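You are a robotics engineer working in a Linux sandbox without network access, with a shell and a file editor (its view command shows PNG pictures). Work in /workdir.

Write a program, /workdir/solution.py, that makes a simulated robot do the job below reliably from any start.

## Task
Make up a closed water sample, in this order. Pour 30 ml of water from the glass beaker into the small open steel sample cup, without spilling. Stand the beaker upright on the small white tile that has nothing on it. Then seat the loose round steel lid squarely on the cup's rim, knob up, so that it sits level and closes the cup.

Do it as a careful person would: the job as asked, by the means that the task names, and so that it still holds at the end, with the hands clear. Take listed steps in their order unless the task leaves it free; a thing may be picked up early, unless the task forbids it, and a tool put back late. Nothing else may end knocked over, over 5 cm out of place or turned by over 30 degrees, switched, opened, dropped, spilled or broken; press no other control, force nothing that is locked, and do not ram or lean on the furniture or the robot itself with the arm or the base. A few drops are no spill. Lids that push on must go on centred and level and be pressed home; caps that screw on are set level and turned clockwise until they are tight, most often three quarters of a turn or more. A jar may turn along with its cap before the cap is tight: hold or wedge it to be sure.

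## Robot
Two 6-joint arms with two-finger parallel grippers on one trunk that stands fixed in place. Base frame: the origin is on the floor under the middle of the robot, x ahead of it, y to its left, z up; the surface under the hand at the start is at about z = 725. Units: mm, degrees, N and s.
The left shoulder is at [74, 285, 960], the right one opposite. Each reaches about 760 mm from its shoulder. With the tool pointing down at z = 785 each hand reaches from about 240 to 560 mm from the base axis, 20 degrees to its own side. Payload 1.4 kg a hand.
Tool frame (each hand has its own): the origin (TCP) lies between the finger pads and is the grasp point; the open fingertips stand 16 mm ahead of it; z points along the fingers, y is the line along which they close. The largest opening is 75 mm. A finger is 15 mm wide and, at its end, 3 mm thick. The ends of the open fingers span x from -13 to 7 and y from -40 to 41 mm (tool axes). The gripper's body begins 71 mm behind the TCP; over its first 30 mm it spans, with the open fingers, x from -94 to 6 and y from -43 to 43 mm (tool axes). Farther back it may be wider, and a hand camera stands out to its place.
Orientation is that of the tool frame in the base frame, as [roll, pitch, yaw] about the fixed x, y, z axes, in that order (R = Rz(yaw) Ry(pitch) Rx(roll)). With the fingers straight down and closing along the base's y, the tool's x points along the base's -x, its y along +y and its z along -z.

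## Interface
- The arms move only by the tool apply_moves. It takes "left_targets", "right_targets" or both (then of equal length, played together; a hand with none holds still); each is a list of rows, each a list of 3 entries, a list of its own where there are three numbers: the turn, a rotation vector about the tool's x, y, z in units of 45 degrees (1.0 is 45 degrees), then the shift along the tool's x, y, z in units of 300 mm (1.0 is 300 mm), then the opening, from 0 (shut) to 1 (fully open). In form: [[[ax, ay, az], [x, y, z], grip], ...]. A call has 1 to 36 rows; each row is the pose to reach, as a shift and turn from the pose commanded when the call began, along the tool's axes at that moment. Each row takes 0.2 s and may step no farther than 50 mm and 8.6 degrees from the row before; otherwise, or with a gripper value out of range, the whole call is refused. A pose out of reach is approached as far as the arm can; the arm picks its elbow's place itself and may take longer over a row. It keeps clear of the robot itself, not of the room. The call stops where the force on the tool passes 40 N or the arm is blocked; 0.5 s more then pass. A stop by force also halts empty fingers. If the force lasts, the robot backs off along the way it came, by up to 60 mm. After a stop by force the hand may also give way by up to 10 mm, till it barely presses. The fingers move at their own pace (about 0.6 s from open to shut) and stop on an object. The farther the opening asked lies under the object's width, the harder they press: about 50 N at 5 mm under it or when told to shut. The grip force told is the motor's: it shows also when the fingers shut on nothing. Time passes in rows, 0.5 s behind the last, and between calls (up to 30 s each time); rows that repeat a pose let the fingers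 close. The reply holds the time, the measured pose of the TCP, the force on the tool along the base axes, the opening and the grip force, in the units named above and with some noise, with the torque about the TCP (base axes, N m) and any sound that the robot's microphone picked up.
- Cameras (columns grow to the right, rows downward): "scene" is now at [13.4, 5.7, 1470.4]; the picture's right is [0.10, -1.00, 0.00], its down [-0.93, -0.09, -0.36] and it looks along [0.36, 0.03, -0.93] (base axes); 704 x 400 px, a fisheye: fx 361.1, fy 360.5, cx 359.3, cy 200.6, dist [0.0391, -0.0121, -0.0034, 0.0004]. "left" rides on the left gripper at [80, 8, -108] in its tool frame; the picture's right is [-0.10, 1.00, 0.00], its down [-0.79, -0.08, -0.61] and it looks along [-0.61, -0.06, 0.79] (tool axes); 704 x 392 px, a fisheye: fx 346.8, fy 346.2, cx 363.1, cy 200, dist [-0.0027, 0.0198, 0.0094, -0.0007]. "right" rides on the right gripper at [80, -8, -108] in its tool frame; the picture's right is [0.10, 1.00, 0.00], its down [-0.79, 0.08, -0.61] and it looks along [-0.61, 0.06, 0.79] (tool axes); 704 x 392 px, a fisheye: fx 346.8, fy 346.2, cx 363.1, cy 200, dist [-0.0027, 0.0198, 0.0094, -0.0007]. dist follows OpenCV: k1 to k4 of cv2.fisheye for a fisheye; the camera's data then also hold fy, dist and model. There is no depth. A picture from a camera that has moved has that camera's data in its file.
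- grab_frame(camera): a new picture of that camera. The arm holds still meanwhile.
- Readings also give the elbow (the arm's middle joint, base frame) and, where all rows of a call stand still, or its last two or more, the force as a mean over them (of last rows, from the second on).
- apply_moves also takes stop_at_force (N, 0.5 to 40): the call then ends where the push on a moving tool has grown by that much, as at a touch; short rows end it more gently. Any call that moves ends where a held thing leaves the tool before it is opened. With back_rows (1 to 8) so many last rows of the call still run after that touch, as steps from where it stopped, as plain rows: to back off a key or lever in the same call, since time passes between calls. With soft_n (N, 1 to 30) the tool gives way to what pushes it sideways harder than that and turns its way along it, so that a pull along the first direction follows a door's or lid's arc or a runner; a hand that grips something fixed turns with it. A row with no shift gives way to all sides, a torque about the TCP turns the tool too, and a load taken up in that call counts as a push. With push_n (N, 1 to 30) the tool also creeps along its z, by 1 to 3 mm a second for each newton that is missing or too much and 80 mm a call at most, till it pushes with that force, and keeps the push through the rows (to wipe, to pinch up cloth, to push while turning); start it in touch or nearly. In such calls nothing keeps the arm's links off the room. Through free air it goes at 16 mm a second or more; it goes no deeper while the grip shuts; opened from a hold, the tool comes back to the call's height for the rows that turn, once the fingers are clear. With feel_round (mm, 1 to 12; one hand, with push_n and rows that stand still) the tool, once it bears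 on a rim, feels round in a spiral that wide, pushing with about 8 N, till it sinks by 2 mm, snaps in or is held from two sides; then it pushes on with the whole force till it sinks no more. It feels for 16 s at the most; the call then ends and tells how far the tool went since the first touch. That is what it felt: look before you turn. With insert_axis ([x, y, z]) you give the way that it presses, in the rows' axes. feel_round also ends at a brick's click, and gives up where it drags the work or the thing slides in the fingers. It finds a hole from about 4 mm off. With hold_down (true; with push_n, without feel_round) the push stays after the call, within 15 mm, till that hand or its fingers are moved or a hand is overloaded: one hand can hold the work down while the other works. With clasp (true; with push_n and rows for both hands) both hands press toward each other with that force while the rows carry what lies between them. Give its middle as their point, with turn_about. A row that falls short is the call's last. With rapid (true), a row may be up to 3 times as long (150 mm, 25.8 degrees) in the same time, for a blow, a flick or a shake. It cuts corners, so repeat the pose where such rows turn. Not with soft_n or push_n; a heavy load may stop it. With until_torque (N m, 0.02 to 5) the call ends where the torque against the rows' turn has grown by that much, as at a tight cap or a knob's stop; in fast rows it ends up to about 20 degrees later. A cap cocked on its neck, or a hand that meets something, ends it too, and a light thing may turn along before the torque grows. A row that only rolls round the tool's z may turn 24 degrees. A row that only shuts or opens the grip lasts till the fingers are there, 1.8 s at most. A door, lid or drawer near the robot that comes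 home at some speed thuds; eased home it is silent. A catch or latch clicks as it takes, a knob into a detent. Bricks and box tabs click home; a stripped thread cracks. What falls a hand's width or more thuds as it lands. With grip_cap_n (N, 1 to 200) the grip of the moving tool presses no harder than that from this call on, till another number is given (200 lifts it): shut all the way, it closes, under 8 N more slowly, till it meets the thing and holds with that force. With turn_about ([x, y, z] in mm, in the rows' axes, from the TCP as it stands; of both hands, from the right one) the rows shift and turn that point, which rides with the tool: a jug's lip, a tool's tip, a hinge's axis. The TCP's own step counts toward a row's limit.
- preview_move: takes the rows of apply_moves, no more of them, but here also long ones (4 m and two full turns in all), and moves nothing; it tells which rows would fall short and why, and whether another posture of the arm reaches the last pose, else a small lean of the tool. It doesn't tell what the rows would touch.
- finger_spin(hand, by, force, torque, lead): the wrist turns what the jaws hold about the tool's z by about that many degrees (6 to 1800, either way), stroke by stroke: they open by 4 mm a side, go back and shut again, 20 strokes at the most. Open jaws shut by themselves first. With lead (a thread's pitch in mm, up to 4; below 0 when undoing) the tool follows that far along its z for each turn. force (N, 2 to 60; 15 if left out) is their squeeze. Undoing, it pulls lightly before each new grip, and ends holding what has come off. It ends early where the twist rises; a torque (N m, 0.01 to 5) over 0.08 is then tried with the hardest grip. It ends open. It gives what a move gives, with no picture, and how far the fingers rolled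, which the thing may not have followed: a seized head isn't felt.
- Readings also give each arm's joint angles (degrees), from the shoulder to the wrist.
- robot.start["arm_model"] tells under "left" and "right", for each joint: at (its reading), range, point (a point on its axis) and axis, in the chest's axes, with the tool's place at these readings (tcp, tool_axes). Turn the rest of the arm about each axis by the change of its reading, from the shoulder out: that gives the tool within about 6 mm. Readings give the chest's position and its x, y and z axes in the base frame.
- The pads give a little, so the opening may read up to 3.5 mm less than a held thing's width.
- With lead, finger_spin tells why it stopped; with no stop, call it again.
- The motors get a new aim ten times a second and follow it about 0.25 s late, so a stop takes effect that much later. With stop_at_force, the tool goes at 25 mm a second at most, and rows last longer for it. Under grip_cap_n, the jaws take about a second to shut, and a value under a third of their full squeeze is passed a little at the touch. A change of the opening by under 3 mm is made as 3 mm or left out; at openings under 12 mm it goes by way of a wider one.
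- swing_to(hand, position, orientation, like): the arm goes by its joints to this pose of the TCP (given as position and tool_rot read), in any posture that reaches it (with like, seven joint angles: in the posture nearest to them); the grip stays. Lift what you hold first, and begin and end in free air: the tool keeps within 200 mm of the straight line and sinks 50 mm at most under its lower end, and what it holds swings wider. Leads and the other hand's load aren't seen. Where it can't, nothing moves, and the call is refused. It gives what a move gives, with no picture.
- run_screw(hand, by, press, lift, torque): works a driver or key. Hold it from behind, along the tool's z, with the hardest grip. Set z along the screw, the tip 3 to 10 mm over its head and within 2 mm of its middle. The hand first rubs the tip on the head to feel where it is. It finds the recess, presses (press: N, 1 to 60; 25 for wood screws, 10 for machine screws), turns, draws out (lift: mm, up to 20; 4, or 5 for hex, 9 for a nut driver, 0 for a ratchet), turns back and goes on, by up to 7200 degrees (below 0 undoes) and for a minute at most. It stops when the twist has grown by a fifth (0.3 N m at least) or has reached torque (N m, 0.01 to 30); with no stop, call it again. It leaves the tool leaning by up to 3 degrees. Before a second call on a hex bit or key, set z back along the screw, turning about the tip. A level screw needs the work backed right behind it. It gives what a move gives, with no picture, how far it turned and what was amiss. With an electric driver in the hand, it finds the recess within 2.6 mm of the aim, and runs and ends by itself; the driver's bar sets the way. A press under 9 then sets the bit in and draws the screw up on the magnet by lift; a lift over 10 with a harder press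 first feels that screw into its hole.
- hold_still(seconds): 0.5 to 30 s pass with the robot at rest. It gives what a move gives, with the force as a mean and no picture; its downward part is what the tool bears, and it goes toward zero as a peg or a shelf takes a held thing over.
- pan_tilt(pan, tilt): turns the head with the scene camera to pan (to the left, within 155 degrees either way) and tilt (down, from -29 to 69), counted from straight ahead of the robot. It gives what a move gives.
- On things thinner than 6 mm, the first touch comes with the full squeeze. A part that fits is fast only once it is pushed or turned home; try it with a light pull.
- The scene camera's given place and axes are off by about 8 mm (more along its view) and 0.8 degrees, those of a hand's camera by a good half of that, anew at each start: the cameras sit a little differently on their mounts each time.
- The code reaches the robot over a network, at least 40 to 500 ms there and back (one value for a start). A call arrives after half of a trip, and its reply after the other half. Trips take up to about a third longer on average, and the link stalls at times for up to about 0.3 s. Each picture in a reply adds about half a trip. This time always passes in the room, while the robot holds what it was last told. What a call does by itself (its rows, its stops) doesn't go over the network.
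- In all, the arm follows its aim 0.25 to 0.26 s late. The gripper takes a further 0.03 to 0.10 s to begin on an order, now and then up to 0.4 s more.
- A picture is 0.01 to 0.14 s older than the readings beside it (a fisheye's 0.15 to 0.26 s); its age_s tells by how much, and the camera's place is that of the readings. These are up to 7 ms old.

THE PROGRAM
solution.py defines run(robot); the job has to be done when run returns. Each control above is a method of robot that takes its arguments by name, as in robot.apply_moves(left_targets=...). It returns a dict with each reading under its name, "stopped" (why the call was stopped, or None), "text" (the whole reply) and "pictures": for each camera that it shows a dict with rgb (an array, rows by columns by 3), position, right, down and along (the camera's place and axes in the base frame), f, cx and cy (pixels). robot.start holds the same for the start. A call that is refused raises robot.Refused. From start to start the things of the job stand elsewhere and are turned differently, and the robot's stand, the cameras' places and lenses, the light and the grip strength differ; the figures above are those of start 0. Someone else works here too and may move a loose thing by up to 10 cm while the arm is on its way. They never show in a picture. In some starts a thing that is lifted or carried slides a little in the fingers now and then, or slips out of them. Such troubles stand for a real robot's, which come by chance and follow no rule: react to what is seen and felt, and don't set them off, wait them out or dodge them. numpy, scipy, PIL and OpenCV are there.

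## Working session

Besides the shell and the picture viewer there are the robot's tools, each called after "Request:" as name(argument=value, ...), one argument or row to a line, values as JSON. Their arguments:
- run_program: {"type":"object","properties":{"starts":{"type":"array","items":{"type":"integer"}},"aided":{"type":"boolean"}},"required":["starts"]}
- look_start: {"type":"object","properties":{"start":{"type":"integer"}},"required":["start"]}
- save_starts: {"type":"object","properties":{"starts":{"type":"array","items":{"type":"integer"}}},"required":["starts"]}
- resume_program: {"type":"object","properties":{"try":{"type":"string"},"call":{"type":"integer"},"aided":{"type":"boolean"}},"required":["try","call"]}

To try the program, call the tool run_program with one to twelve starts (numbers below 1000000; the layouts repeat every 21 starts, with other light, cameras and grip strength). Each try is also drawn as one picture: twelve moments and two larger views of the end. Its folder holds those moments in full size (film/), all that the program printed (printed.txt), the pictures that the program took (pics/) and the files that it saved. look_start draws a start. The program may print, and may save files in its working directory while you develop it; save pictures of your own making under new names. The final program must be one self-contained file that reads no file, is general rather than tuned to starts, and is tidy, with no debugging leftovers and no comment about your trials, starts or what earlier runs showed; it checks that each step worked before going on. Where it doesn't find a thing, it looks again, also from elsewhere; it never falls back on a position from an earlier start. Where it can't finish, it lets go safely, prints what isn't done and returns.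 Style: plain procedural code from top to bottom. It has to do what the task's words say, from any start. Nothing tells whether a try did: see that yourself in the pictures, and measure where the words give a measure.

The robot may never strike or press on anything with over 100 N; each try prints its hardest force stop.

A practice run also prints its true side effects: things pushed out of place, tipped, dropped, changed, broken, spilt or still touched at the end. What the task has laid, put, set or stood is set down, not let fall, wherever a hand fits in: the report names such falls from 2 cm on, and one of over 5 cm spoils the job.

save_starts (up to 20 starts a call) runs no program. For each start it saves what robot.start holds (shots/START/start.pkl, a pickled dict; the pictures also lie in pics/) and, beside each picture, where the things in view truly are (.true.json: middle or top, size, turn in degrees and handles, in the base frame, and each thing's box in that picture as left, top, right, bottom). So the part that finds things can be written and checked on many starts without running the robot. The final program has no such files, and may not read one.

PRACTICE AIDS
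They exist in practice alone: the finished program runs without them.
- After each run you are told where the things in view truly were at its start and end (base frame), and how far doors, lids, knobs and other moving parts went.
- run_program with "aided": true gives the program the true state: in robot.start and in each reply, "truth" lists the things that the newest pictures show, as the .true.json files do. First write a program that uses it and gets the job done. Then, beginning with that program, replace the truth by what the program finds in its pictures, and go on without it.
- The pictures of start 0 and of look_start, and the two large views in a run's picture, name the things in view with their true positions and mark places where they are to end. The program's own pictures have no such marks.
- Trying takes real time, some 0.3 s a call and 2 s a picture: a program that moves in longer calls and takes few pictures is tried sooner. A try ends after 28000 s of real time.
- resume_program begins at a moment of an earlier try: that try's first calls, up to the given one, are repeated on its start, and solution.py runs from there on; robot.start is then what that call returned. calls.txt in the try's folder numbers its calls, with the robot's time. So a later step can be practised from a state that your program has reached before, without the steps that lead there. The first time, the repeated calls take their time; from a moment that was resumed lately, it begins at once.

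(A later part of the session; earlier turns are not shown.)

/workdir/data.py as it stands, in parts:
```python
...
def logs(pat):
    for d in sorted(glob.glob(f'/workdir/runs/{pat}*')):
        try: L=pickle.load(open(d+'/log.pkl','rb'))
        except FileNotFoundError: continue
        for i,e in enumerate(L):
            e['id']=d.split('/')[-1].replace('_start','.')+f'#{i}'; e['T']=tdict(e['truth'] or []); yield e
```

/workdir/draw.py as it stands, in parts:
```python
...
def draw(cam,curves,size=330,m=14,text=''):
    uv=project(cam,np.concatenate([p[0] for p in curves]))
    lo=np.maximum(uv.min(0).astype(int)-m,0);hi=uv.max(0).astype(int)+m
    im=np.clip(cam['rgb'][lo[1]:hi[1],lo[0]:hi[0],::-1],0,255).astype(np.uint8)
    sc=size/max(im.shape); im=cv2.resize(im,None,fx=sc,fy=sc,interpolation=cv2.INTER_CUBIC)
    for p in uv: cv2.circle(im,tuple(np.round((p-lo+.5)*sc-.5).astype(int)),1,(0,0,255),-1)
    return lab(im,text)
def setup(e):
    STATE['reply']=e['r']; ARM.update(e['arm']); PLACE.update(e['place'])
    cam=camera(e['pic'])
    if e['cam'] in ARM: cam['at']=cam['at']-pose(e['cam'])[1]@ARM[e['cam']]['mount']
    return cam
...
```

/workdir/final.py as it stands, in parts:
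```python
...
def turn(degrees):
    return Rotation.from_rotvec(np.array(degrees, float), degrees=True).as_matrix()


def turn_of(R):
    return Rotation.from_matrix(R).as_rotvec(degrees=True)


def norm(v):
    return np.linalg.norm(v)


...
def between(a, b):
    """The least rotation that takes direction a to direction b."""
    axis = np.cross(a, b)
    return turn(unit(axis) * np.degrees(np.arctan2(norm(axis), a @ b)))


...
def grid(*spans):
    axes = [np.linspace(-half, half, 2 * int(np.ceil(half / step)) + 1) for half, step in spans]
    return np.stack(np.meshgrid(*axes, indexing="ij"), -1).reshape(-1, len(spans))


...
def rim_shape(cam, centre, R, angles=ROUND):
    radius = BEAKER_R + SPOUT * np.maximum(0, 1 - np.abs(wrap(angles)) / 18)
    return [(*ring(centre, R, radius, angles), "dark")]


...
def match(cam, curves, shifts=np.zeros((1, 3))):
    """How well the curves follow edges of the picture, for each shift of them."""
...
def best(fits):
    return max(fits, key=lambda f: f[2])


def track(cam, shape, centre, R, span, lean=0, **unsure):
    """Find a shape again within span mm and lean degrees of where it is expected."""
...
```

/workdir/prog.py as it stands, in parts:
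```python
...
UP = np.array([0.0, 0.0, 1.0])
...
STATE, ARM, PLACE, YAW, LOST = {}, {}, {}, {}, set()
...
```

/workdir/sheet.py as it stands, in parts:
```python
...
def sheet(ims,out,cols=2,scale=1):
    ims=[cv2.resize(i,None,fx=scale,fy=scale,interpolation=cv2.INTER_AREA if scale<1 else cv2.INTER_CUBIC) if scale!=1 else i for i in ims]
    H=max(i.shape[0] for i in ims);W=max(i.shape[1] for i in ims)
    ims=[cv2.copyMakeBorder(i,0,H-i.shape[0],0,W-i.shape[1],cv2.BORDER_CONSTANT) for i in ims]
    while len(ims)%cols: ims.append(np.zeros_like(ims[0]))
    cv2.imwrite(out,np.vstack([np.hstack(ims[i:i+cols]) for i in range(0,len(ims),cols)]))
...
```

```bash
cd /workdir && cat sheet.py; python3 sheet.py 032_start33 "i<9" 3 0.8
```

```text
import cv2,numpy as np,pickle,sys,glob
def sheet(ims,out,cols=2,scale=1):
    ims=[cv2.resize(i,None,fx=scale,fy=scale,interpolation=cv2.INTER_AREA if scale<1 else cv2.INTER_CUBIC) if scale!=1 else i for i in ims]
    H=max(i.shape[0] for i in ims);W=max(i.shape[1] for i in ims)
    ims=[cv2.copyMakeBorder(i,0,H-i.shape[0],0,W-i.shape[1],cv2.BORDER_CONSTANT) for i in ims]
    while len(ims)%cols: ims.append(np.zeros_like(ims[0]))
    cv2.imwrite(out,np.vstack([np.hstack(ims[i:i+cols]) for i in range(0,len(ims),cols)]))
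def lab(im,t):
    im=np.ascontiguousarray(im); cv2.putText(im,t,(4,14),0,.45,(0,255,255),1); return im
if __name__=='__main__':
    d=glob.glob(f'/workdir/runs/{sys.argv[1]}*')[0]
    L=pickle.load(open(d+'/log.pkl','rb'))
    sel=sys.argv[2] if len(sys.argv)>2 else 'True'
    crop=eval(sys.argv[5]) if len(sys.argv)>5 else None
    ims=[]
    for i,e in enumerate(L):
        if eval(sel,dict(i=i,cam=e['cam'],tag=e['tag'])):
            im=e['pic']['rgb'][:,:,::-1]
            if crop: im=im[crop[1]:crop[3],crop[0]:crop[2]]
            sc=float(sys.argv[4]) if len(sys.argv)>4 else 1
            im=cv2.resize(np.ascontiguousarray(im),None,fx=sc,fy=sc,interpolation=cv2.INTER_AREA if sc<1 else cv2.INTER_CUBIC)
            ims.append(lab(im,f"{i} {e['cam']} {e['tag']}"))
    sheet(ims,'/workdir/view/s.png',int(sys.argv[3]) if len(sys.argv)>3 else 2)
```

View /workdir/view/s.png

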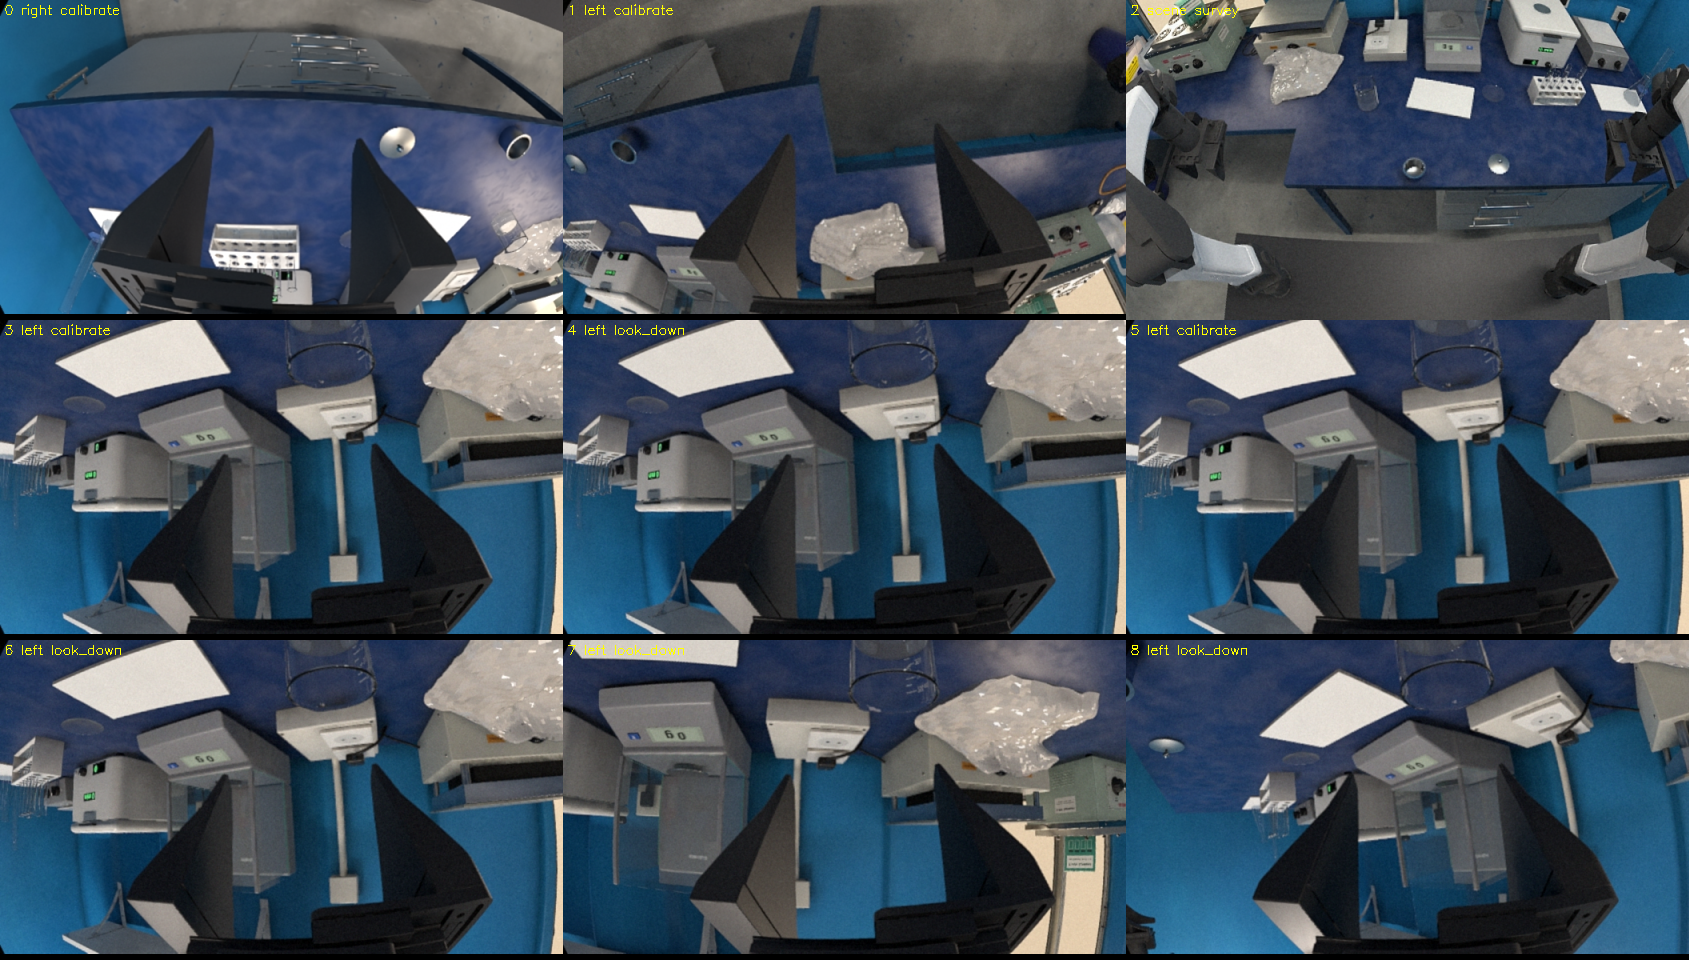

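```bash
cd /workdir && python3 sheet.py 032_start27 "i in (60,61,62,64,69,82)" 3 1.6 "(170,0,530,260)"; cat draw.py data.py t_lid.py
```

```text
from prog import *
from sheet import sheet,lab
def draw(cam,curves,size=330,m=14,text=''):
    uv=project(cam,np.concatenate([p[0] for p in curves]))
    lo=np.maximum(uv.min(0).astype(int)-m,0);hi=uv.max(0).astype(int)+m
    im=np.clip(cam['rgb'][lo[1]:hi[1],lo[0]:hi[0],::-1],0,255).astype(np.uint8)
    sc=size/max(im.shape); im=cv2.resize(im,None,fx=sc,fy=sc,interpolation=cv2.INTER_CUBIC)
    for p in uv: cv2.circle(im,tuple(np.round((p-lo+.5)*sc-.5).astype(int)),1,(0,0,255),-1)
    return lab(im,text)
def setup(e):
    STATE['reply']=e['r']; ARM.update(e['arm']); PLACE.update(e['place'])
    cam=camera(e['pic'])
    if e['cam'] in ARM: cam['at']=cam['at']-pose(e['cam'])[1]@ARM[e['cam']]['mount']
    return cam
np.set_printoptions(precision=1,suppress=True,linewidth=200)
import pickle,glob,json,numpy as np
NAMES={'lab beaker':'beaker','steel sample cup':'cup','flat cup lid':'lid','small white tile':'tile'}
def tdict(things):
    out={}
    for t in things:
        if t['name'] in NAMES: out.setdefault(NAMES[t['name']],t)
    return out
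def starts():
    for s in range(41):
        d=pickle.load(open(f'/workdir/shots/{s}/start.pkl','rb'))
        for c in ('scene','left','right'):
            yield dict(id=f's{s}{c[0]}',cam=c,tag='start',pic=d['pictures'][c],r=d,T=tdict(json.load(open(f'/workdir/shots/{s}/pics/000_{c}.true.json'))['things']))
def logs(pat):
    for d in sorted(glob.glob(f'/workdir/runs/{pat}*')):
        try: L=pickle.load(open(d+'/log.pkl','rb'))
        except FileNotFoundError: continue
        for i,e in enumerate(L):
            e['id']=d.split('/')[-1].replace('_start','.')+f'#{i}'; e['T']=tdict(e['truth'] or []); yield e
import numpy as np, data,sys
np.set_printoptions(precision=1,suppress=True,linewidth=170)
for pat in sys.argv[1:]:
  line='';run=None
  for e in data.logs(pat):
    if e['tag'] not in('lay_lid','close_cup','nudge_lid'): continue
    T=e['T']; r=e['id'].split('#')[0]
    if r!=run: print(line); print('==',r); run=r; line=''
    if 'lid' in T and 'cup' in T:
        d=np.array(T['lid']['centre'])-T['cup']['centre']-[0,0,30]
        if d[2]<12: line+=' | %s%s %d,%d,%d/%d'%(e['tag'][0],e['id'].split('#')[1],*d,T['lid']['tilt'])
    for n in e['notes']:
        if n[0]=='SEAT lean': line+=' cup %s lean %.1f off %s low %s'%(T['cup']['centre'][:2] if 'cup' in T else '',n[1],n[3],n[5][:2]); print(line); line=''
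        if n[0]=='nudge': line+=' nudge %.1f %s'%(n[2],n[3].round())
        if n[0]=='TROUBLE': print(line,'TROUBLE',n[1]); line=''
```

View /workdir/view/s.png

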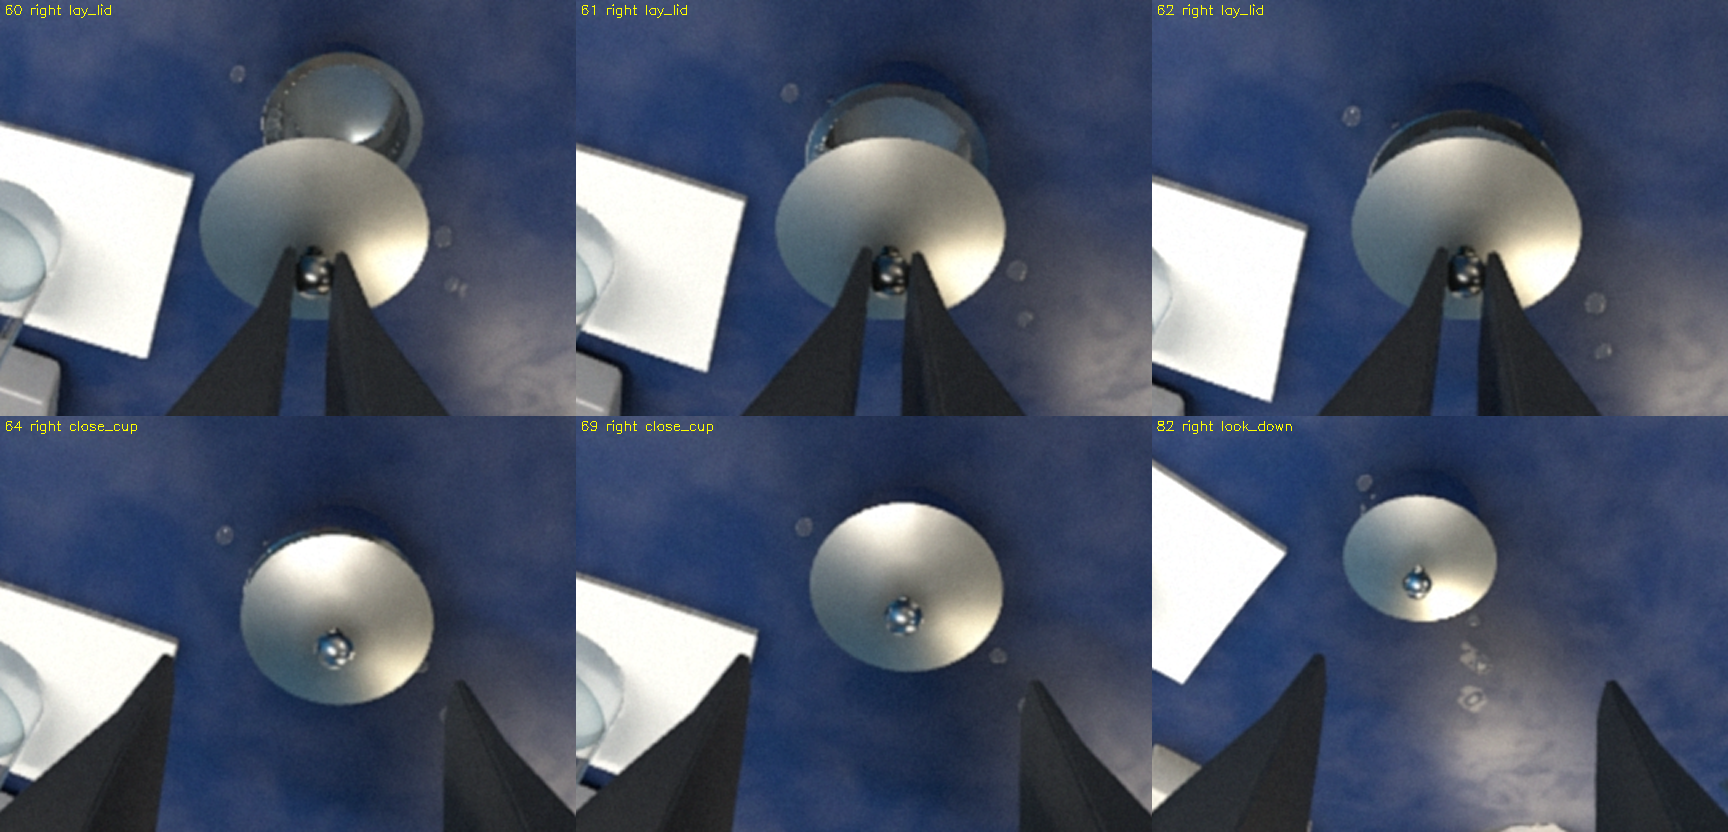

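```bash
cd /workdir && cat > t_up.py <<'E'
import numpy as np, data,sys
np.set_printoptions(precision=1,suppress=True,linewidth=170)
for pat in sys.argv[1:]:
  run=None
  for e in data.logs(pat):
    r=e['id'].split('#')[0]
    if r!=run: run=r; up=None
    for n in e['notes']:
        if n[0]=='knob': pitch=n[2]
        if e['tag']=='lay_lid' and n[0]=='find' and n[1]=='cup': up=n[3]; q=n[4]; held=None; iid=e['id']
        if e['tag']=='lay_lid' and n[0]=='  follow' and 'lid' in e['T']: held=(n[3],e['T']['lid']['tilt'])
        if e['tag']=='close_cup' and n[0]=='  follow' and 'lid' in e['T'] and up is not None:
            print(e['id'],iid.split('#')[1],'pitch',pitch,'cup up',up[:2],q,'held',held[0][:2],held[1],'lid',n[3][:2],n[4],'true tilt',e['T']['lid']['tilt'],'lean %.1f'%np.linalg.norm(n[3]-up))
E
python3 t_up.py 027 031 032
```

```text
027.1#92 87 pitch 62 cup up [0.3 0.9] 0.86 held [0.5 0.8] 0 lid [-2.1 -0.9] 0.82 true tilt 3 lean 3.0
027.1#106 101 pitch 62 cup up [0.3 0.7] 0.84 held [0.5 0.4] 0 lid [0.7 0.7] 0.87 true tilt 0 lean 0.4
027.12#99 94 pitch 62 cup up [-2.1  0.7] 0.85 held [-1.9  0.7] 0 lid [-4.7  0.4] 0.84 true tilt 3 lean 2.7
027.12#113 108 pitch 62 cup up [-2.2  0.8] 0.77 held [-2.   0.8] 0 lid [-1.6  0.7] 0.87 true tilt 0 lean 0.6
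027.14#81 76 pitch 62 cup up [0.3 2.3] 0.81 held [0.4 2.2] 0 lid [0.7 1.9] 0.89 true tilt 0 lean 0.5
027.17#66 61 pitch 62 cup up [ 4.1 -0.5] 0.72 held [ 4.1 -0.7] 1 lid [ 6.2 -5.1] 0.75 true tilt 4 lean 5.0
027.17#80 75 pitch 62 cup up [ 4.5 -1.3] 0.71 held [ 4.5 -1.4] 1 lid [ 4.5 -5.2] 0.81 true tilt 4 lean 3.9
027.17#94 89 pitch 62 cup up [ 3.8 -0.7] 0.72 held [ 4.  -0.9] 1 lid [ 6.7 -4. ] 0.81 true tilt 4 lean 4.4
027.17#108 103 pitch 62 cup up [ 4.2 -0.3] 0.69 held [ 4.2 -0.6] 1 lid [ 6.9 -4.2] 0.81 true tilt 4 lean 4.8
027.17#122 117 pitch 62 cup up [ 4.2 -0.6] 0.75 held [ 4.2 -0.9] 2 lid [ 4.5 -4.9] 0.83 true tilt 4 lean 4.3
027.20#69 64 pitch 62 cup up [ 1.  -0.8] 0.82 held [ 1.1 -0.9] 0 lid [ 0.1 -4.3] 0.85 true tilt 3 lean 3.6
027.20#83 78 pitch 62 cup up [ 1. -1.] 0.80 held [ 1.2 -1.1] 0 lid [-0.2 -4.9] 0.85 true tilt 3 lean 4.0
027.20#97 92 pitch 62 cup up [ 0.7 -0.7] 0.81 held [ 0.8 -0.8] 1 lid [-0.6 -5.1] 0.81 true tilt 4 lean 4.6
027.20#111 106 pitch 62 cup up [ 0.4 -0.6] 0.81 held [ 0.6 -0.8] 1 lid [ 3.4 -4.2] 0.83 true tilt 4 lean 4.6
027.20#125 120 pitch 62 cup up [ 0.7 -0.8] 0.81 held [ 0.9 -0.9] 1 lid [ 0.8 -1.5] 0.87 true tilt 0 lean 0.8
031.0#87 83 pitch 62 cup up [ 4.5 -5.4] 0.69 held [ 4.7 -4.7] 1 lid [ 4.1 -4.7] 0.81 true tilt 0 lean 0.8
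031.10#68 64 pitch 62 cup up [ 1.  -3.3] 0.81 held [ 0.6 -3.1] 0 lid [ 1.3 -3.4] 0.89 true tilt 0 lean 0.3
031.13#71 67 pitch 62 cup up [ 1.2 -1.1] 0.75 held [ 1.  -1.1] 0 lid [ 1.6 -1.3] 0.91 true tilt 0 lean 0.5
031.18#62 58 pitch 62 cup up [-1.6  0.9] 0.84 held [-1.6  0.8] 1 lid [-1.8  4.6] 0.84 true tilt 4 lean 3.8
031.18#67 58 pitch 62 cup up [-1.6  0.9] 0.84 held [-1.6  0.8] 1 lid [-1.4  1.2] 0.84 true tilt 0 lean 0.4
031.19#63 59 pitch 62 cup up [0.8 0.1] 0.76 held [ 0.8 -0.1] 0 lid [1.5 3.5] 0.85 true tilt 4 lean 3.5
031.19#68 59 pitch 62 cup up [0.8 0.1] 0.76 held [ 0.8 -0.1] 0 lid [ 1.2 -0.1] 0.86 true tilt 0 lean 0.5
031.4#54 50 pitch 62 cup up [3. 1.] 0.77 held [3.5 1. ] 0 lid [3.3 0.5] 0.86 true tilt 0 lean 0.6
031.6#79 75 pitch 62 cup up [ 2.3 -2.9] 0.81 held [ 2.2 -2.9] 0 lid [ 2.2 -2.9] 0.87 true tilt 0 lean 0.1
031.7#87 83 pitch 62 cup up [-0.6  1.9] 0.81 held [-0.6  1.7] 0 lid [-0.8  1.6] 0.92 true tilt 0 lean 0.3
032.23#59 55 pitch 62 cup up [ 3.2 -1.4] 0.77 held [ 3.3 -1.6] 1 lid [ 3.1 -1. ] 0.86 true tilt 0 lean 0.4
032.24#72 68 pitch 62 cup up [ 0.9 -4.7] 0.83 held [ 0.9 -4.5] 1 lid [-1.8 -5.1] 0.87 true tilt 3 lean 2.7
032.24#77 68 pitch 62 cup up [ 0.9 -4.7] 0.83 held [ 0.9 -4.5] 1 lid [ 1.4 -4.8] 0.88 true tilt 0 lean 0.5
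032.26#68 64 pitch 62 cup up [ 3.5 -0.9] 0.71 held [ 3.5 -0.8] 1 lid [ 5.3 -4.9] 0.88 true tilt 3 lean 4.3
032.26#73 64 pitch 62 cup up [ 3.5 -0.9] 0.71 held [ 3.5 -0.8] 1 lid [ 4.  -2.3] 0.88 true tilt 0 lean 1.5
032.27#64 60 pitch 82 cup up [-1.8 -4. ] 0.66 held [-2.  -3.7] 4 lid [ 3.  -6.5] 0.82 true tilt 4 lean 5.4
032.27#69 60 pitch 82 cup up [-1.8 -4. ] 0.66 held [-2.  -3.7] 4 lid [ 1.8 -3.1] 0.83 true tilt 0 lean 3.6
032.27#74 60 pitch 82 cup up [-1.8 -4. ] 0.66 held [-2.  -3.7] 4 lid [ 1.8 -3.4] 0.88 true tilt 0 lean 3.6
032.27#79 60 pitch 82 cup up [-1.8 -4. ] 0.66 held [-2.  -3.7] 4 lid [ 1.  -3.2] 0.85 true tilt 0 lean 2.9
032.27#92 88 pitch 62 cup up [ 1.9 -2.7] 0.63 held [ 1.8 -3.1] 0 lid [ 2.  -3.1] 0.88 true tilt 0 lean 0.5
032.29#62 58 pitch 62 cup up [-0.2  0.1] 0.71 held [-0.   0.5] 0 lid [ 1.8 -3.3] 0.78 true tilt 4 lean 4.0
032.29#67 58 pitch 62 cup up [-0.2  0.1] 0.71 held [-0.   0.5] 0 lid [0.  0.2] 0.81 true tilt 0 lean 0.2
032.30#85 81 pitch 62 cup up [ 2.4 -0.6] 0.78 held [ 2.7 -0.9] 1 lid [1.7 3.1] 0.77 true tilt 3 lean 3.8
032.30#90 81 pitch 62 cup up [ 2.4 -0.6] 0.78 held [ 2.7 -0.9] 1 lid [2.4 0. ] 0.80 true tilt 0 lean 0.6
032.32#71 67 pitch 62 cup up [-0. -1.] 0.87 held [-0.5 -0.5] 1 lid [-3. -2.] 0.84 true tilt 3 lean 3.2
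032.32#76 67 pitch 62 cup up [-0. -1.] 0.87 held [-0.5 -0.5] 1 lid [ 0.2 -1.7] 0.89 true tilt 0 lean 0.7
032.36#74 70 pitch 52 cup up [4.5 4.8] 0.88 held [4.3 5. ] 1 lid [3.5 4.9] 0.84 true tilt 0 lean 1.0
032.37#72 68 pitch 62 cup up [0.7 1.4] 0.85 held [1.1 1.8] 1 lid [0.7 1. ] 0.90 true tilt 0 lean 0.4
032.38#63 59 pitch 62 cup up [ 3.8 -1. ] 0.76 held [ 3.2 -0.6] 1 lid [ 4.8 -4.7] 0.85 true tilt 3 lean 3.9
032.38#68 59 pitch 62 cup up [ 3.8 -1. ] 0.76 held [ 3.2 -0.6] 1 lid [ 3.7 -1.9] 0.90 true tilt 0 lean 0.9
```

```bash
cd /workdir && cat > t_far.py <<'E'
from draw import *
import data,time
ims=[]
for e in data.logs('032_start33'):
    if e['tag']!='look_down': continue
    if len(ims)>=8: break
    cam=setup(e); t=time.time()
    P=PLACE['beaker']
    out=[]
    for lean in (0,-5,5,-10,10):
        R=turn(lean*cam['R'][:,0])
        f=[]
        shifts=grid((30, 1.5), (30, 1.5), (24, 8))
        for block in P+grid((120, 60), (120, 60), (0, 1)):
            s=match(cam,rim_shape(cam,block,R),shifts); f.append((s.max(),block+shifts[s.argmax()]))
        f.sort(key=lambda x:-x[0])
        near=[x for x in f if norm(x[1]-P)<50][0]
        c,RR,q=track(cam,rim_shape,near[1],R,5,4)
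        print(e['id'],lean,'best %.2f'%f[0][0],f[0][1],'near %.2f'%near[0],near[1],'fit',c,turn_of(between(UP,RR[:,2])),'%.2f'%q)
        out.append((c,RR,q))
    c,RR,q=best(out)
    ims.append(draw(cam,rim_shape(cam,c,RR),400,30,e['id']))
sheet(ims,'view/s.png',4)
E
python3 t_far.py
```

```text
032.33#4 0 best 0.33 [724.5 171.5 804. ] near 0.22 [628.5 168.5 844. ] fit [630.5 167.9 843.8] [2.2 4.1 0. ] 0.20
032.33#4 -5 best 0.27 [739.5 173.  796. ] near 0.20 [640.5 171.5 836. ] fit [642.9 170.5 840.8] [-6.1  2.3  0. ] 0.19
032.33#4 5 best 0.34 [765.  171.5 804. ] near 0.23 [631.5 167.  844. ] fit [631.  167.8 843.6] [2.1 3.7 0. ] 0.20
032.33#4 -10 best 0.24 [733.5 174.5 796. ] near 0.21 [642.  171.5 836. ] fit [641.  174.2 835.4] [-9.5 -8.7  0. ] 0.17
032.33#4 10 best 0.27 [682.5 173.  836. ] near 0.27 [682.5 173.  836. ] fit [677.7 172.9 835.9] [-0.4 13.7  0. ] 0.18
032.33#6 0 best 0.32 [721.5 173.  804. ] near 0.22 [675. 170. 828.] fit [668.1 171.1 828.9] [-2.6  4.4  0. ] 0.26
032.33#6 -5 best 0.26 [738.  174.5 796. ] near 0.21 [673.5 176.  820. ] fit [665.6 174.1 829.8] [-9.1  1.8  0. ] 0.20
032.33#6 5 best 0.30 [762. 173. 804.] near 0.22 [669.  168.5 828. ] fit [668.8 171.3 828.7] [-3.2  4.3  0. ] 0.26
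032.33#6 -10 best 0.25 [709.5 177.5 804. ] near 0.23 [669. 176. 820.] fit [675.4 176.4 814.8] [ -0.2 -13.2   0. ] 0.19
032.33#6 10 best 0.29 [639. 176. 796.] near 0.29 [639. 176. 796.] fit [641.7 175.1 795.1] [2.3 7.8 0. ] 0.43
032.33#7 0 best 0.34 [718.5 131.  812. ] near 0.25 [642.  111.5 844. ] fit [654.1 114.1 842.1] [-3.6  4.3  0. ] 0.29
032.33#7 -5 best 0.31 [751.5 140.  796. ] near 0.20 [654. 116. 836.] fit [655.  117.  834.4] [  1.  -10.1   0. ] 0.19
032.33#7 5 best 0.31 [648.  111.5 844. ] near 0.31 [648.  111.5 844. ] fit [654.6 114.3 841.9] [-3.7  4.4  0. ] 0.27
032.33#7 -10 best 0.28 [744. 140. 796.] near 0.19 [612.  156.5 836. ] fit [616.7 159.5 829.7] [ 1.1 -5.6  0. ] 0.26
032.33#7 10 best 0.34 [747. 116. 812.] near 0.24 [636.  168.5 804. ] fit [643.4 175.6 799. ] [2.4 7.7 0. ] 0.40
032.33#8 0 best 0.27 [783. 182. 796.] near 0.24 [627.  186.5 820. ] fit [626.2 189.1 823.3] [ 1.5 -4.5  0. ] 0.25
032.33#8 -5 best 0.26 [735.  198.5 812. ] near 0.25 [636. 179. 812.] fit [630.6 184.2 818. ] [ 0.1 -4.1  0. ] 0.25
032.33#8 5 best 0.32 [639.  177.5 804. ] near 0.32 [639.  177.5 804. ] fit [644.3 170.8 795.2] [3.  7.2 0. ] 0.45
032.33#8 -10 best 0.27 [651. 161. 796.] near 0.27 [651. 161. 796.] fit [642.6 169.2 803.4] [-5.7 -2.4  0. ] 0.23
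032.33#8 10 best 0.23 [643.5 174.5 796. ] near 0.23 [643.5 174.5 796. ] fit [644.3 170.8 795.1] [3.  7.4 0. ] 0.45
032.33#12 0 best 0.29 [724.5 174.5 804. ] near 0.21 [648.  174.5 836. ] fit [647.1 175.2 841.8] [-8.2  6.3  0. ] 0.28
032.33#12 -5 best 0.27 [739.5 176.  796. ] near 0.24 [678.  177.5 820. ] fit [682.3 175.3 824.3] [-3.9  4.   0. ] 0.25
032.33#12 5 best 0.33 [765.  174.5 804. ] near 0.19 [675.  168.5 828. ] fit [665.3 175.6 832.9] [-7.1  5.   0. ] 0.26
032.33#12 -10 best 0.25 [615.   5. 844.] near 0.19 [672. 179. 820.] fit [672.7 178.7 817.1] [  0.7 -14.2   0. ] 0.19
032.33#12 10 best 0.32 [637.5 174.5 796. ] near 0.32 [637.5 174.5 796. ] fit [642.1 172.6 793.5] [2.3 7.1 0. ] 0.44
032.33#13 0 best 0.32 [721.5 173.  804. ] near 0.21 [663. 170. 828.] fit [668.3 172.  828.7] [-4.   4.6  0. ] 0.27
032.33#13 -5 best 0.27 [712.5 161.  812. ] near 0.20 [675.  174.5 820. ] fit [671.2 175.8 816.5] [  2.  -11.8   0. ] 0.20
032.33#13 5 best 0.30 [786.  219.5 796. ] near 0.24 [667.5 170.  828. ] fit [667.5 171.6 829. ] [-3.   4.8  0. ] 0.26
032.33#13 -10 best 0.26 [637.5 170.  836. ] near 0.26 [637.5 170.  836. ] fit [628.8 174.  840.3] [-6.3 -4.6  0. ] 0.18
032.33#13 10 best 0.34 [639. 173. 796.] near 0.34 [639. 173. 796.] fit [640.9 172.7 794.8] [2.4 8.1 0. ] 0.45
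032.33#14 0 best 0.33 [717.  129.5 812. ] near 0.22 [652.5 180.5 796. ] fit [643.  175.7 799.2] [2.4 7.4 0. ] 0.38
032.33#14 -5 best 0.32 [753.  138.5 796. ] near 0.20 [654.  114.5 836. ] fit [657.2 113.8 834. ] [ 6.6 -0.8  0. ] 0.21
032.33#14 5 best 0.30 [648. 110. 844.] near 0.27 [630.  165.5 812. ] fit [636.6 174.1 805.1] [4.9 7.3 0. ] 0.38
032.33#14 -10 best 0.29 [744.  138.5 796. ] near 0.18 [630.  168.5 820. ] fit [618.8 161.  827.5] [ 2.4 -6.1  0. ] 0.25
032.33#14 10 best 0.33 [747.  114.5 812. ] near 0.23 [636.  168.5 804. ] fit [643.5 175.7 797.8] [1.3 9.1 0. ] 0.38
032.33#15 0 best 0.26 [786. 182. 796.] near 0.21 [646.5 168.5 796. ] fit [643.8 171.2 795.2] [2.3 6.9 0. ] 0.48
032.33#15 -5 best 0.26 [781.5 185.  796. ] near 0.21 [634.5 177.5 812. ] fit [631.2 177.2 811. ] [-7.5  6.7  0. ] 0.27
032.33#15 5 best 0.32 [769.5 255.5 812. ] near 0.24 [631.5 185.  812. ] fit [636.3 179.3 803.7] [4.5 7.2 0. ] 0.39
032.33#15 -10 best 0.26 [750.  189.5 804. ] near 0.18 [643.5 170.  804. ] fit [641.6 168.5 802.9] [-7.4 -1.1  0. ] 0.22
032.33#15 10 best 0.28 [783.  228.5 804. ] near 0.26 [636. 182. 804.] fit [643.6 171.3 795.3] [2.3 7.  0. ] 0.48
```

View /workdir/view/s.png

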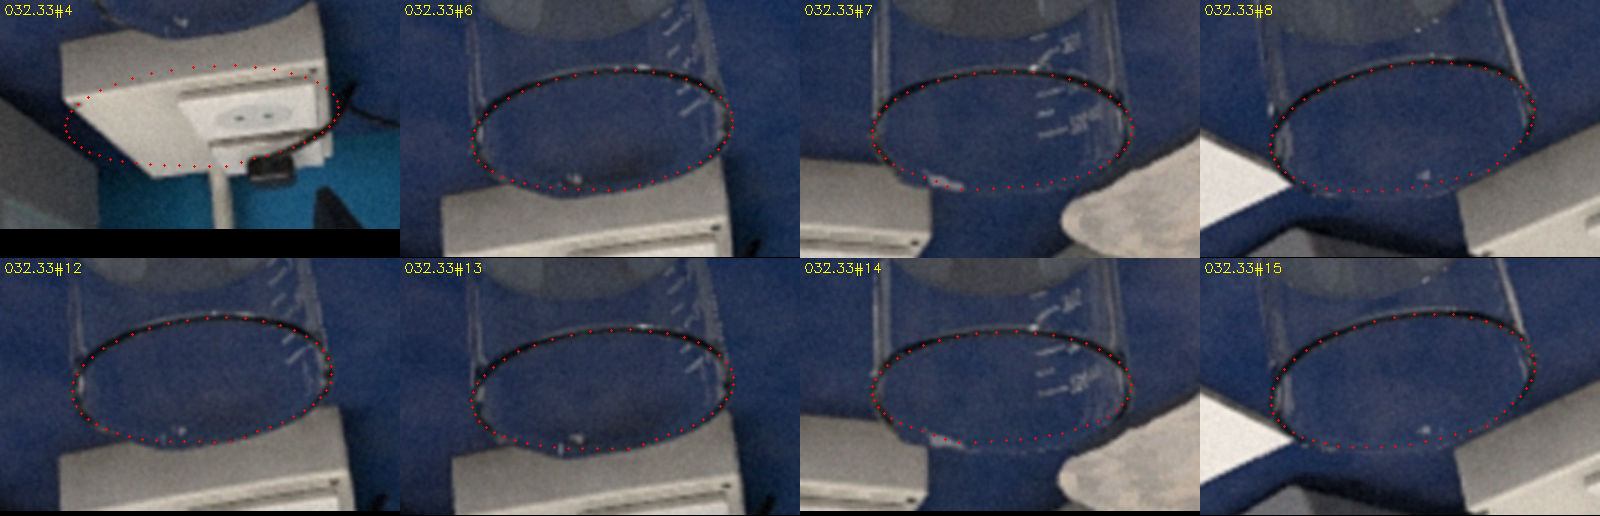

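```bash
cd /workdir && for d in runs/027_start12 runs/022_start12 runs/021_start12; do echo $d; grep -n -m1 -A14 'survey tile' $d/notes.txt | cut -c1-170; done; cat > t_hov.py <<'E'
import numpy as np, data,sys
from scipy.spatial.transform import Rotation
np.set_printoptions(precision=1,suppress=True,linewidth=170)
for pat in sys.argv[1:]:
  for e in data.logs(pat):
    if e['tag'] in('look_down','watch'):
        h=e['cam']; R=Rotation.from_euler('xyz',e['r'][h+'_tool_rot'],degrees=True).as_matrix()
        pitch=np.degrees(np.arctan2(-R[2,2],np.hypot(*R[:2,2])))
        for n in e['notes']:
            if n[0]=='find' and n[1]!='tile': print(e['id'],n[1],'pitch %.0f'%pitch,n[2]-e['place'][n[1]],n[3][:2],n[4])
E
python3 t_hov.py 031 032 | grep -v '032.33' | sort -k2,2 -k4,4n | awk '{printf "%s | ", $0; if (NR%2==0) print ""}' | cut -c1-220
```

```text
runs/027_start12
11:survey tile [674. -56. 731.] 1.95
12-   move left [605.  182.8 896.3] err [ 8.   3.9 -4.7] [ 0.1 -0.5  0.6] F [-5.2, 1.1, 0.3] w 75.0
13-#3 call 15 t=16.1 left look_down | 
14-find beaker [641.8 170.6 799.5] [1.9 6.  0. ] 0.53
15-#4 call 16 t=16.1 left see_beaker | 
16-spout -46 lead 0.021
17-  follow beaker [641.7 170.7 799.4] [1.7 5.9 0. ] 0.49
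18-   move left [605.6 193.  896.3] err [-2.7  3.1  2.1] [ 0.1  0.5 -0.6] F [7.1, -1.3, 2.0] w 75.0
19-#5 call 22 t=21.0 left see_beaker | 
20-spout -72 lead 0.012
21-  follow beaker [645.  170.6 801.9] [1.4 5.8 0. ] 0.53
22-   move left [602.7 153.8 896.3] err [-0.7 -3.3 -0.6] [0.2 0.  0.4] F [-13.4, 6.2, -2.6] w 75.0
23-#6 call 28 t=25.8 left see_beaker | 
24-spout -2 lead 0.042
25-  follow beaker [644.6 171.3 803.6] [2.  5.7 0. ] 0.59
runs/022_start12
11:survey tile [674. -56. 731.] 1.95
12-   move left [605.  182.8 896.3] err [ 9.   1.8 -4.8] [ 0.1 -0.9  0.4] F [-5.1, 1.5, 0.3] w 75.0
13-#3 call 15 t=16.1 left look_down | 
14-find beaker [633.3 170.6 811.5] [-3.7  5.9  0. ] 0.40
15-#4 call 16 t=16.1 left see_beaker | 
16-spout -64 lead 0.023
17-  follow beaker [641.7 170.5 799.9] [1.9 6.2 0. ] 0.49
18-   move left [597.2 193.  896.3] err [-4.4  3.7  3. ] [ 0.2  0.9 -0.5] F [-11.4, 1.4, -1.6] w 75.0
19-#5 call 22 t=21.4 left see_beaker | 
20-spout -52 lead 0.030
21-  follow beaker [644.2 170.4 800.6] [1.4 5.5 0. ] 0.52
22-   move left [594.2 153.9 896.3] err [-0.2 -2.6 -0.4] [ 0.1 -0.1  0.5] F [-13.6, 5.4, -2.5] w 75.0
23-#6 call 28 t=26.3 left see_beaker | 
24-spout -40 lead 0.036
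25-  follow beaker [643.3 172.2 801.7] [1.8 6.7 0. ] 0.56
runs/021_start12
13:survey tile [674. -56. 731.] 1.95
14-   move left [605.  182.8 896.3] err [ -0.4   1.4 -11.3] [0.3 1.  0.1] F [7.0, -0.6, 2.9] w 75.0
15-#3 call 19 t=22.6 left look_down | 
16-find beaker [640.9 170.7 800.2] [1.7 6.3 0. ] 0.52
17-#4 call 20 t=22.6 left see_beaker | 
18-spout -52 lead 0.026
19-  follow beaker [641.3 170.9 800. ] [1.8 6.2 0. ] 0.49
20-   move left [604.7 193.  896.3] err [0.1 3.2 3.6] [-0.2 -0.2 -0.4] F [-5.7, -0.5, -1.0] w 75.0
21-#5 call 26 t=27.6 left see_beaker | 
22-spout -52 lead 0.013
23-  follow beaker [645.6 170.5 801.3] [1.3 5.6 0. ] 0.51
24-   move left [601.8 153.8 896.3] err [-0.5 -3.4  0.1] [0.3 0.3 0.6] F [-6.6, 3.1, -0.9] w 75.0
25-#6 call 32 t=32.4 left see_beaker | 
26-spout -38 lead 0.026
27-  follow beaker [644.5 172.2 801.9] [1.7 7.  0. ] 0.55
031.10#3 beaker pitch 71 [-14.7  -4.5  -2.5] [ 2.  -0.1] 0.55 | 031.18#4 beaker pitch 71 [ -9.9 -16.6   3. ] [-6.3 -2.3] 0.57 | 
032.29#4 beaker pitch 71 [  4.  -13.6  -0. ] [ 0.2 -1.3] 0.51 | 032.37#3 beaker pitch 71 [-7.6 -5.   1. ] [-1.9 -4.8] 0.50 | 
031.0#5 beaker pitch 84 [  9.3 -27.6  -0.4] [-5.2 -5.2] 0.61 | 031.19#13 beaker pitch 84 [ 5.9  0.  -0.3] [-2.7 -3.3] 0.61 | 
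031.19#3 beaker pitch 84 [-11.8   0.5  -2.1] [-3.1 -5.2] 0.57 | 031.36#14 beaker pitch 84 [-5.5  2.6 -3.1] [-0.7  1.6] 0.70 | 
031.6#3 beaker pitch 84 [  2.6 -12.7  -2.8] [-5.6 -5.9] 0.58 | 032.24#14 beaker pitch 84 [-3.2  7.4 -0.7] [0.7 0.5] 0.53 | 
032.24#3 beaker pitch 84 [-5.   7.9 -1.8] [3.3 2.7] 0.53 | 032.30#16 beaker pitch 84 [ 3.5 -9.1 -1.4] [-5.8 -5.3] 0.66 | 
032.30#6 beaker pitch 84 [  9.  -28.6  -6.6] [1.1 0.7] 0.39 | 032.36#15 beaker pitch 84 [-10.7   0.8  -1.7] [-1.9 -5.2] 0.72 | 
032.37#14 beaker pitch 84 [ 5.   1.8 -0.4] [-5.  -3.3] 0.55 | 031.0#15 beaker pitch 85 [ 8.3 -2.8  2.1] [-3.9 -5. ] 0.65 | 
031.10#12 beaker pitch 85 [-0.7  6.8 -0.9] [-0.9 -1.4] 0.59 | 031.13#15 beaker pitch 85 [-9.1  0.8 -1.6] [-1.7  3.1] 0.66 | 
031.13#3 beaker pitch 85 [-11.9  13.3  -1.6] [-0.6  3.2] 0.63 | 031.36#5 beaker pitch 85 [-22.2 -13.8  -4.8] [-2.  -1.2] 0.63 | 
031.4#3 beaker pitch 85 [-25.2 -16.   -2.7] [-4.9 -0.1] 0.58 | 031.7#12 beaker pitch 85 [0.9 5.5 0.2] [-0.1 -3.4] 0.62 | 
031.7#3 beaker pitch 85 [-1.3 -2.  -2. ] [-0.1 -4.7] 0.62 | 032.23#3 beaker pitch 85 [  2.  -20.4  -1.2] [-3.6 -3.4] 0.58 | 
032.26#12 beaker pitch 85 [ 6.   6.5 -0.1] [-1.1 -2.7] 0.58 | 032.26#3 beaker pitch 85 [ 3.7 -1.1 -3.9] [-1.8 -3.5] 0.65 | 
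032.27#3 beaker pitch 85 [ -5.8 -13.7  -3.5] [-1.8 -6. ] 0.50 | 032.30#7 beaker pitch 85 [  4.3 -23.2  -2.5] [-6.5 -5.3] 0.62 | 
032.32#13 beaker pitch 85 [-1.9 11.6 -2.1] [-1.5 -1.3] 0.62 | 032.32#4 beaker pitch 85 [-25.4  -6.1  -5.2] [-1.7 -2. ] 0.66 | 
032.36#5 beaker pitch 85 [-11.8 -16.4  -5.7] [-2.4  0.1] 0.62 | 032.38#4 beaker pitch 85 [-4.3 -0.5 -6.2] [-1.8 -6.6] 0.64 | 
032.27#13 cup pitch 60 [-3.8 13.8 -0.5] [ 0.8 -2.7] 0.87 | 032.37#22 cup pitch 66 [-15.    4.1   4.3] [0.5 1.2] 0.86 | 
032.38#14 cup pitch 66 [-0.2 19.   5.4] [ 3.1 -2.4] 0.89 | 031.0#23 cup pitch 67 [16.7  5.9  1.1] [ 2.3 -5.3] 0.84 | 
031.10#20 cup pitch 67 [-12.9  -9.3  -2.7] [ 0.6 -4.1] 0.92 | 031.13#25 cup pitch 67 [-1.9 14.8  0.3] [ 0.7 -1.5] 0.91 | 
031.18#14 cup pitch 67 [-10.6  -2.9  -2.9] [-0.7  1.6] 0.88 | 031.19#21 cup pitch 67 [-11.4  11.    0.5] [ 1.2 -0. ] 0.88 | 
031.36#23 cup pitch 67 [-7.1  7.8 13.3] [5.2 1.6] 0.81 | 031.4#11 cup pitch 67 [-17.1  -1.8   4.9] [ 3.2 -0.1] 0.94 | 
031.6#13 cup pitch 67 [4.5 8.3 1.1] [ 0.7 -2.7] 0.93 | 031.7#21 cup pitch 67 [-2.5 -2.6 -1. ] [-0.5  2.6] 0.94 | 
032.23#11 cup pitch 67 [3.5 0.3 3.2] [ 2.3 -1.4] 0.86 | 032.24#22 cup pitch 67 [-1.9  3.7 -4.7] [-0.1 -4.7] 0.90 | 
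032.26#20 cup pitch 67 [-3.2 10.3  3.8] [ 3.2 -2.9] 0.91 | 032.29#15 cup pitch 67 [-2.2 -4.6 -1.7] [0.  0.8] 0.86 | 
032.30#24 cup pitch 67 [-0.8  8.7  3.6] [ 2.5 -0.8] 0.90 | 032.32#21 cup pitch 67 [-28.6 -11.8  -1. ] [ 0.2 -1.2] 0.92 | 
032.36#23 cup pitch 67 [-7.1  8.4 13.1] [5.2 1.7] 0.83 | 032.24#62 lid pitch 70 [0.4 7.3 7.2] [-1.8 -4.4] 0.86 | 
031.10#58 lid pitch 71 [-4.1 -6.2  5.7] [-0.4 -3.2] 0.80 | 031.19#53 lid pitch 71 [-14.7   7.9   0.6] [ 0.3 -0.7] 0.84 | 
031.13#61 lid pitch 72 [ 5.1 12.3  3.6] [-0.4 -1.3] 0.83 | 031.18#52 lid pitch 72 [-7.6 -5.7 -4.6] [-1.2  1.5] 0.88 | 
031.4#44 lid pitch 72 [-18.3   1.8   2.9] [3.1 0.6] 0.87 | 031.6#67 lid pitch 72 [  8.2 -13.2   4.7] [-1.2 -2.6] 0.86 | 
032.23#49 lid pitch 72 [ 7.4 -9.9  3.6] [ 0.8 -2.3] 0.88 | 032.26#58 lid pitch 72 [-1.9  9.2  8.2] [ 2.1 -3.5] 0.82 | 
032.27#49 lid pitch 72 [0.9 0.9 3.9] [-1.4 -3.1] 0.82 | 032.27#53 lid pitch 72 [-64.3  -2.    0.8] [-2.1 -2.8] 0.87 | 
032.27#54 lid pitch 72 [1.1 1.8 4.1] [-1.2 -3.3] 0.88 | 032.27#82 lid pitch 72 [  1.6 -13.9   4.9] [ 2.2 -3.1] 0.91 | 
032.29#52 lid pitch 72 [ -4.6 -12.   -0.9] [-0.6  0.8] 0.82 | 032.30#70 lid pitch 72 [-2.8  4.3  1.6] [ 1.9 -0.9] 0.82 | 
032.30#74 lid pitch 72 [-72.7  67.8   2.8] [ 2.2 -0.6] 0.90 | 032.30#75 lid pitch 72 [-1.7  3.3  1.5] [ 2.3 -0.5] 0.82 | 
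032.32#61 lid pitch 72 [-18.8 -10.9   1.6] [-0.7 -1.2] 0.85 | 032.36#64 lid pitch 72 [-2.7  3.6  4.8] [ 6.8 -1.9] 0.89 | 
032.37#62 lid pitch 72 [-12.5  -0.4  -1.4] [0.4 1. ] 0.88 | 031.0#77 lid pitch 73 [15.9 -4.4  9.2] [-0.3 -5.1] 0.87 | 
031.7#77 lid pitch 73 [-4.5 -6.2 -5.5] [-0.3  2.1] 0.86 | 032.38#53 lid pitch 73 [4.9 9.8 7.7] [ 0.9 -3.4] 0.86 | 
031.36#57 lid pitch 81 [-13.5  -3.2   0.6] [1.  0.8] 0.92 | 032.36#54 lid pitch 81 [-13.5  -2.7   0.7] [1.3 0.6] 0.94 | 
```

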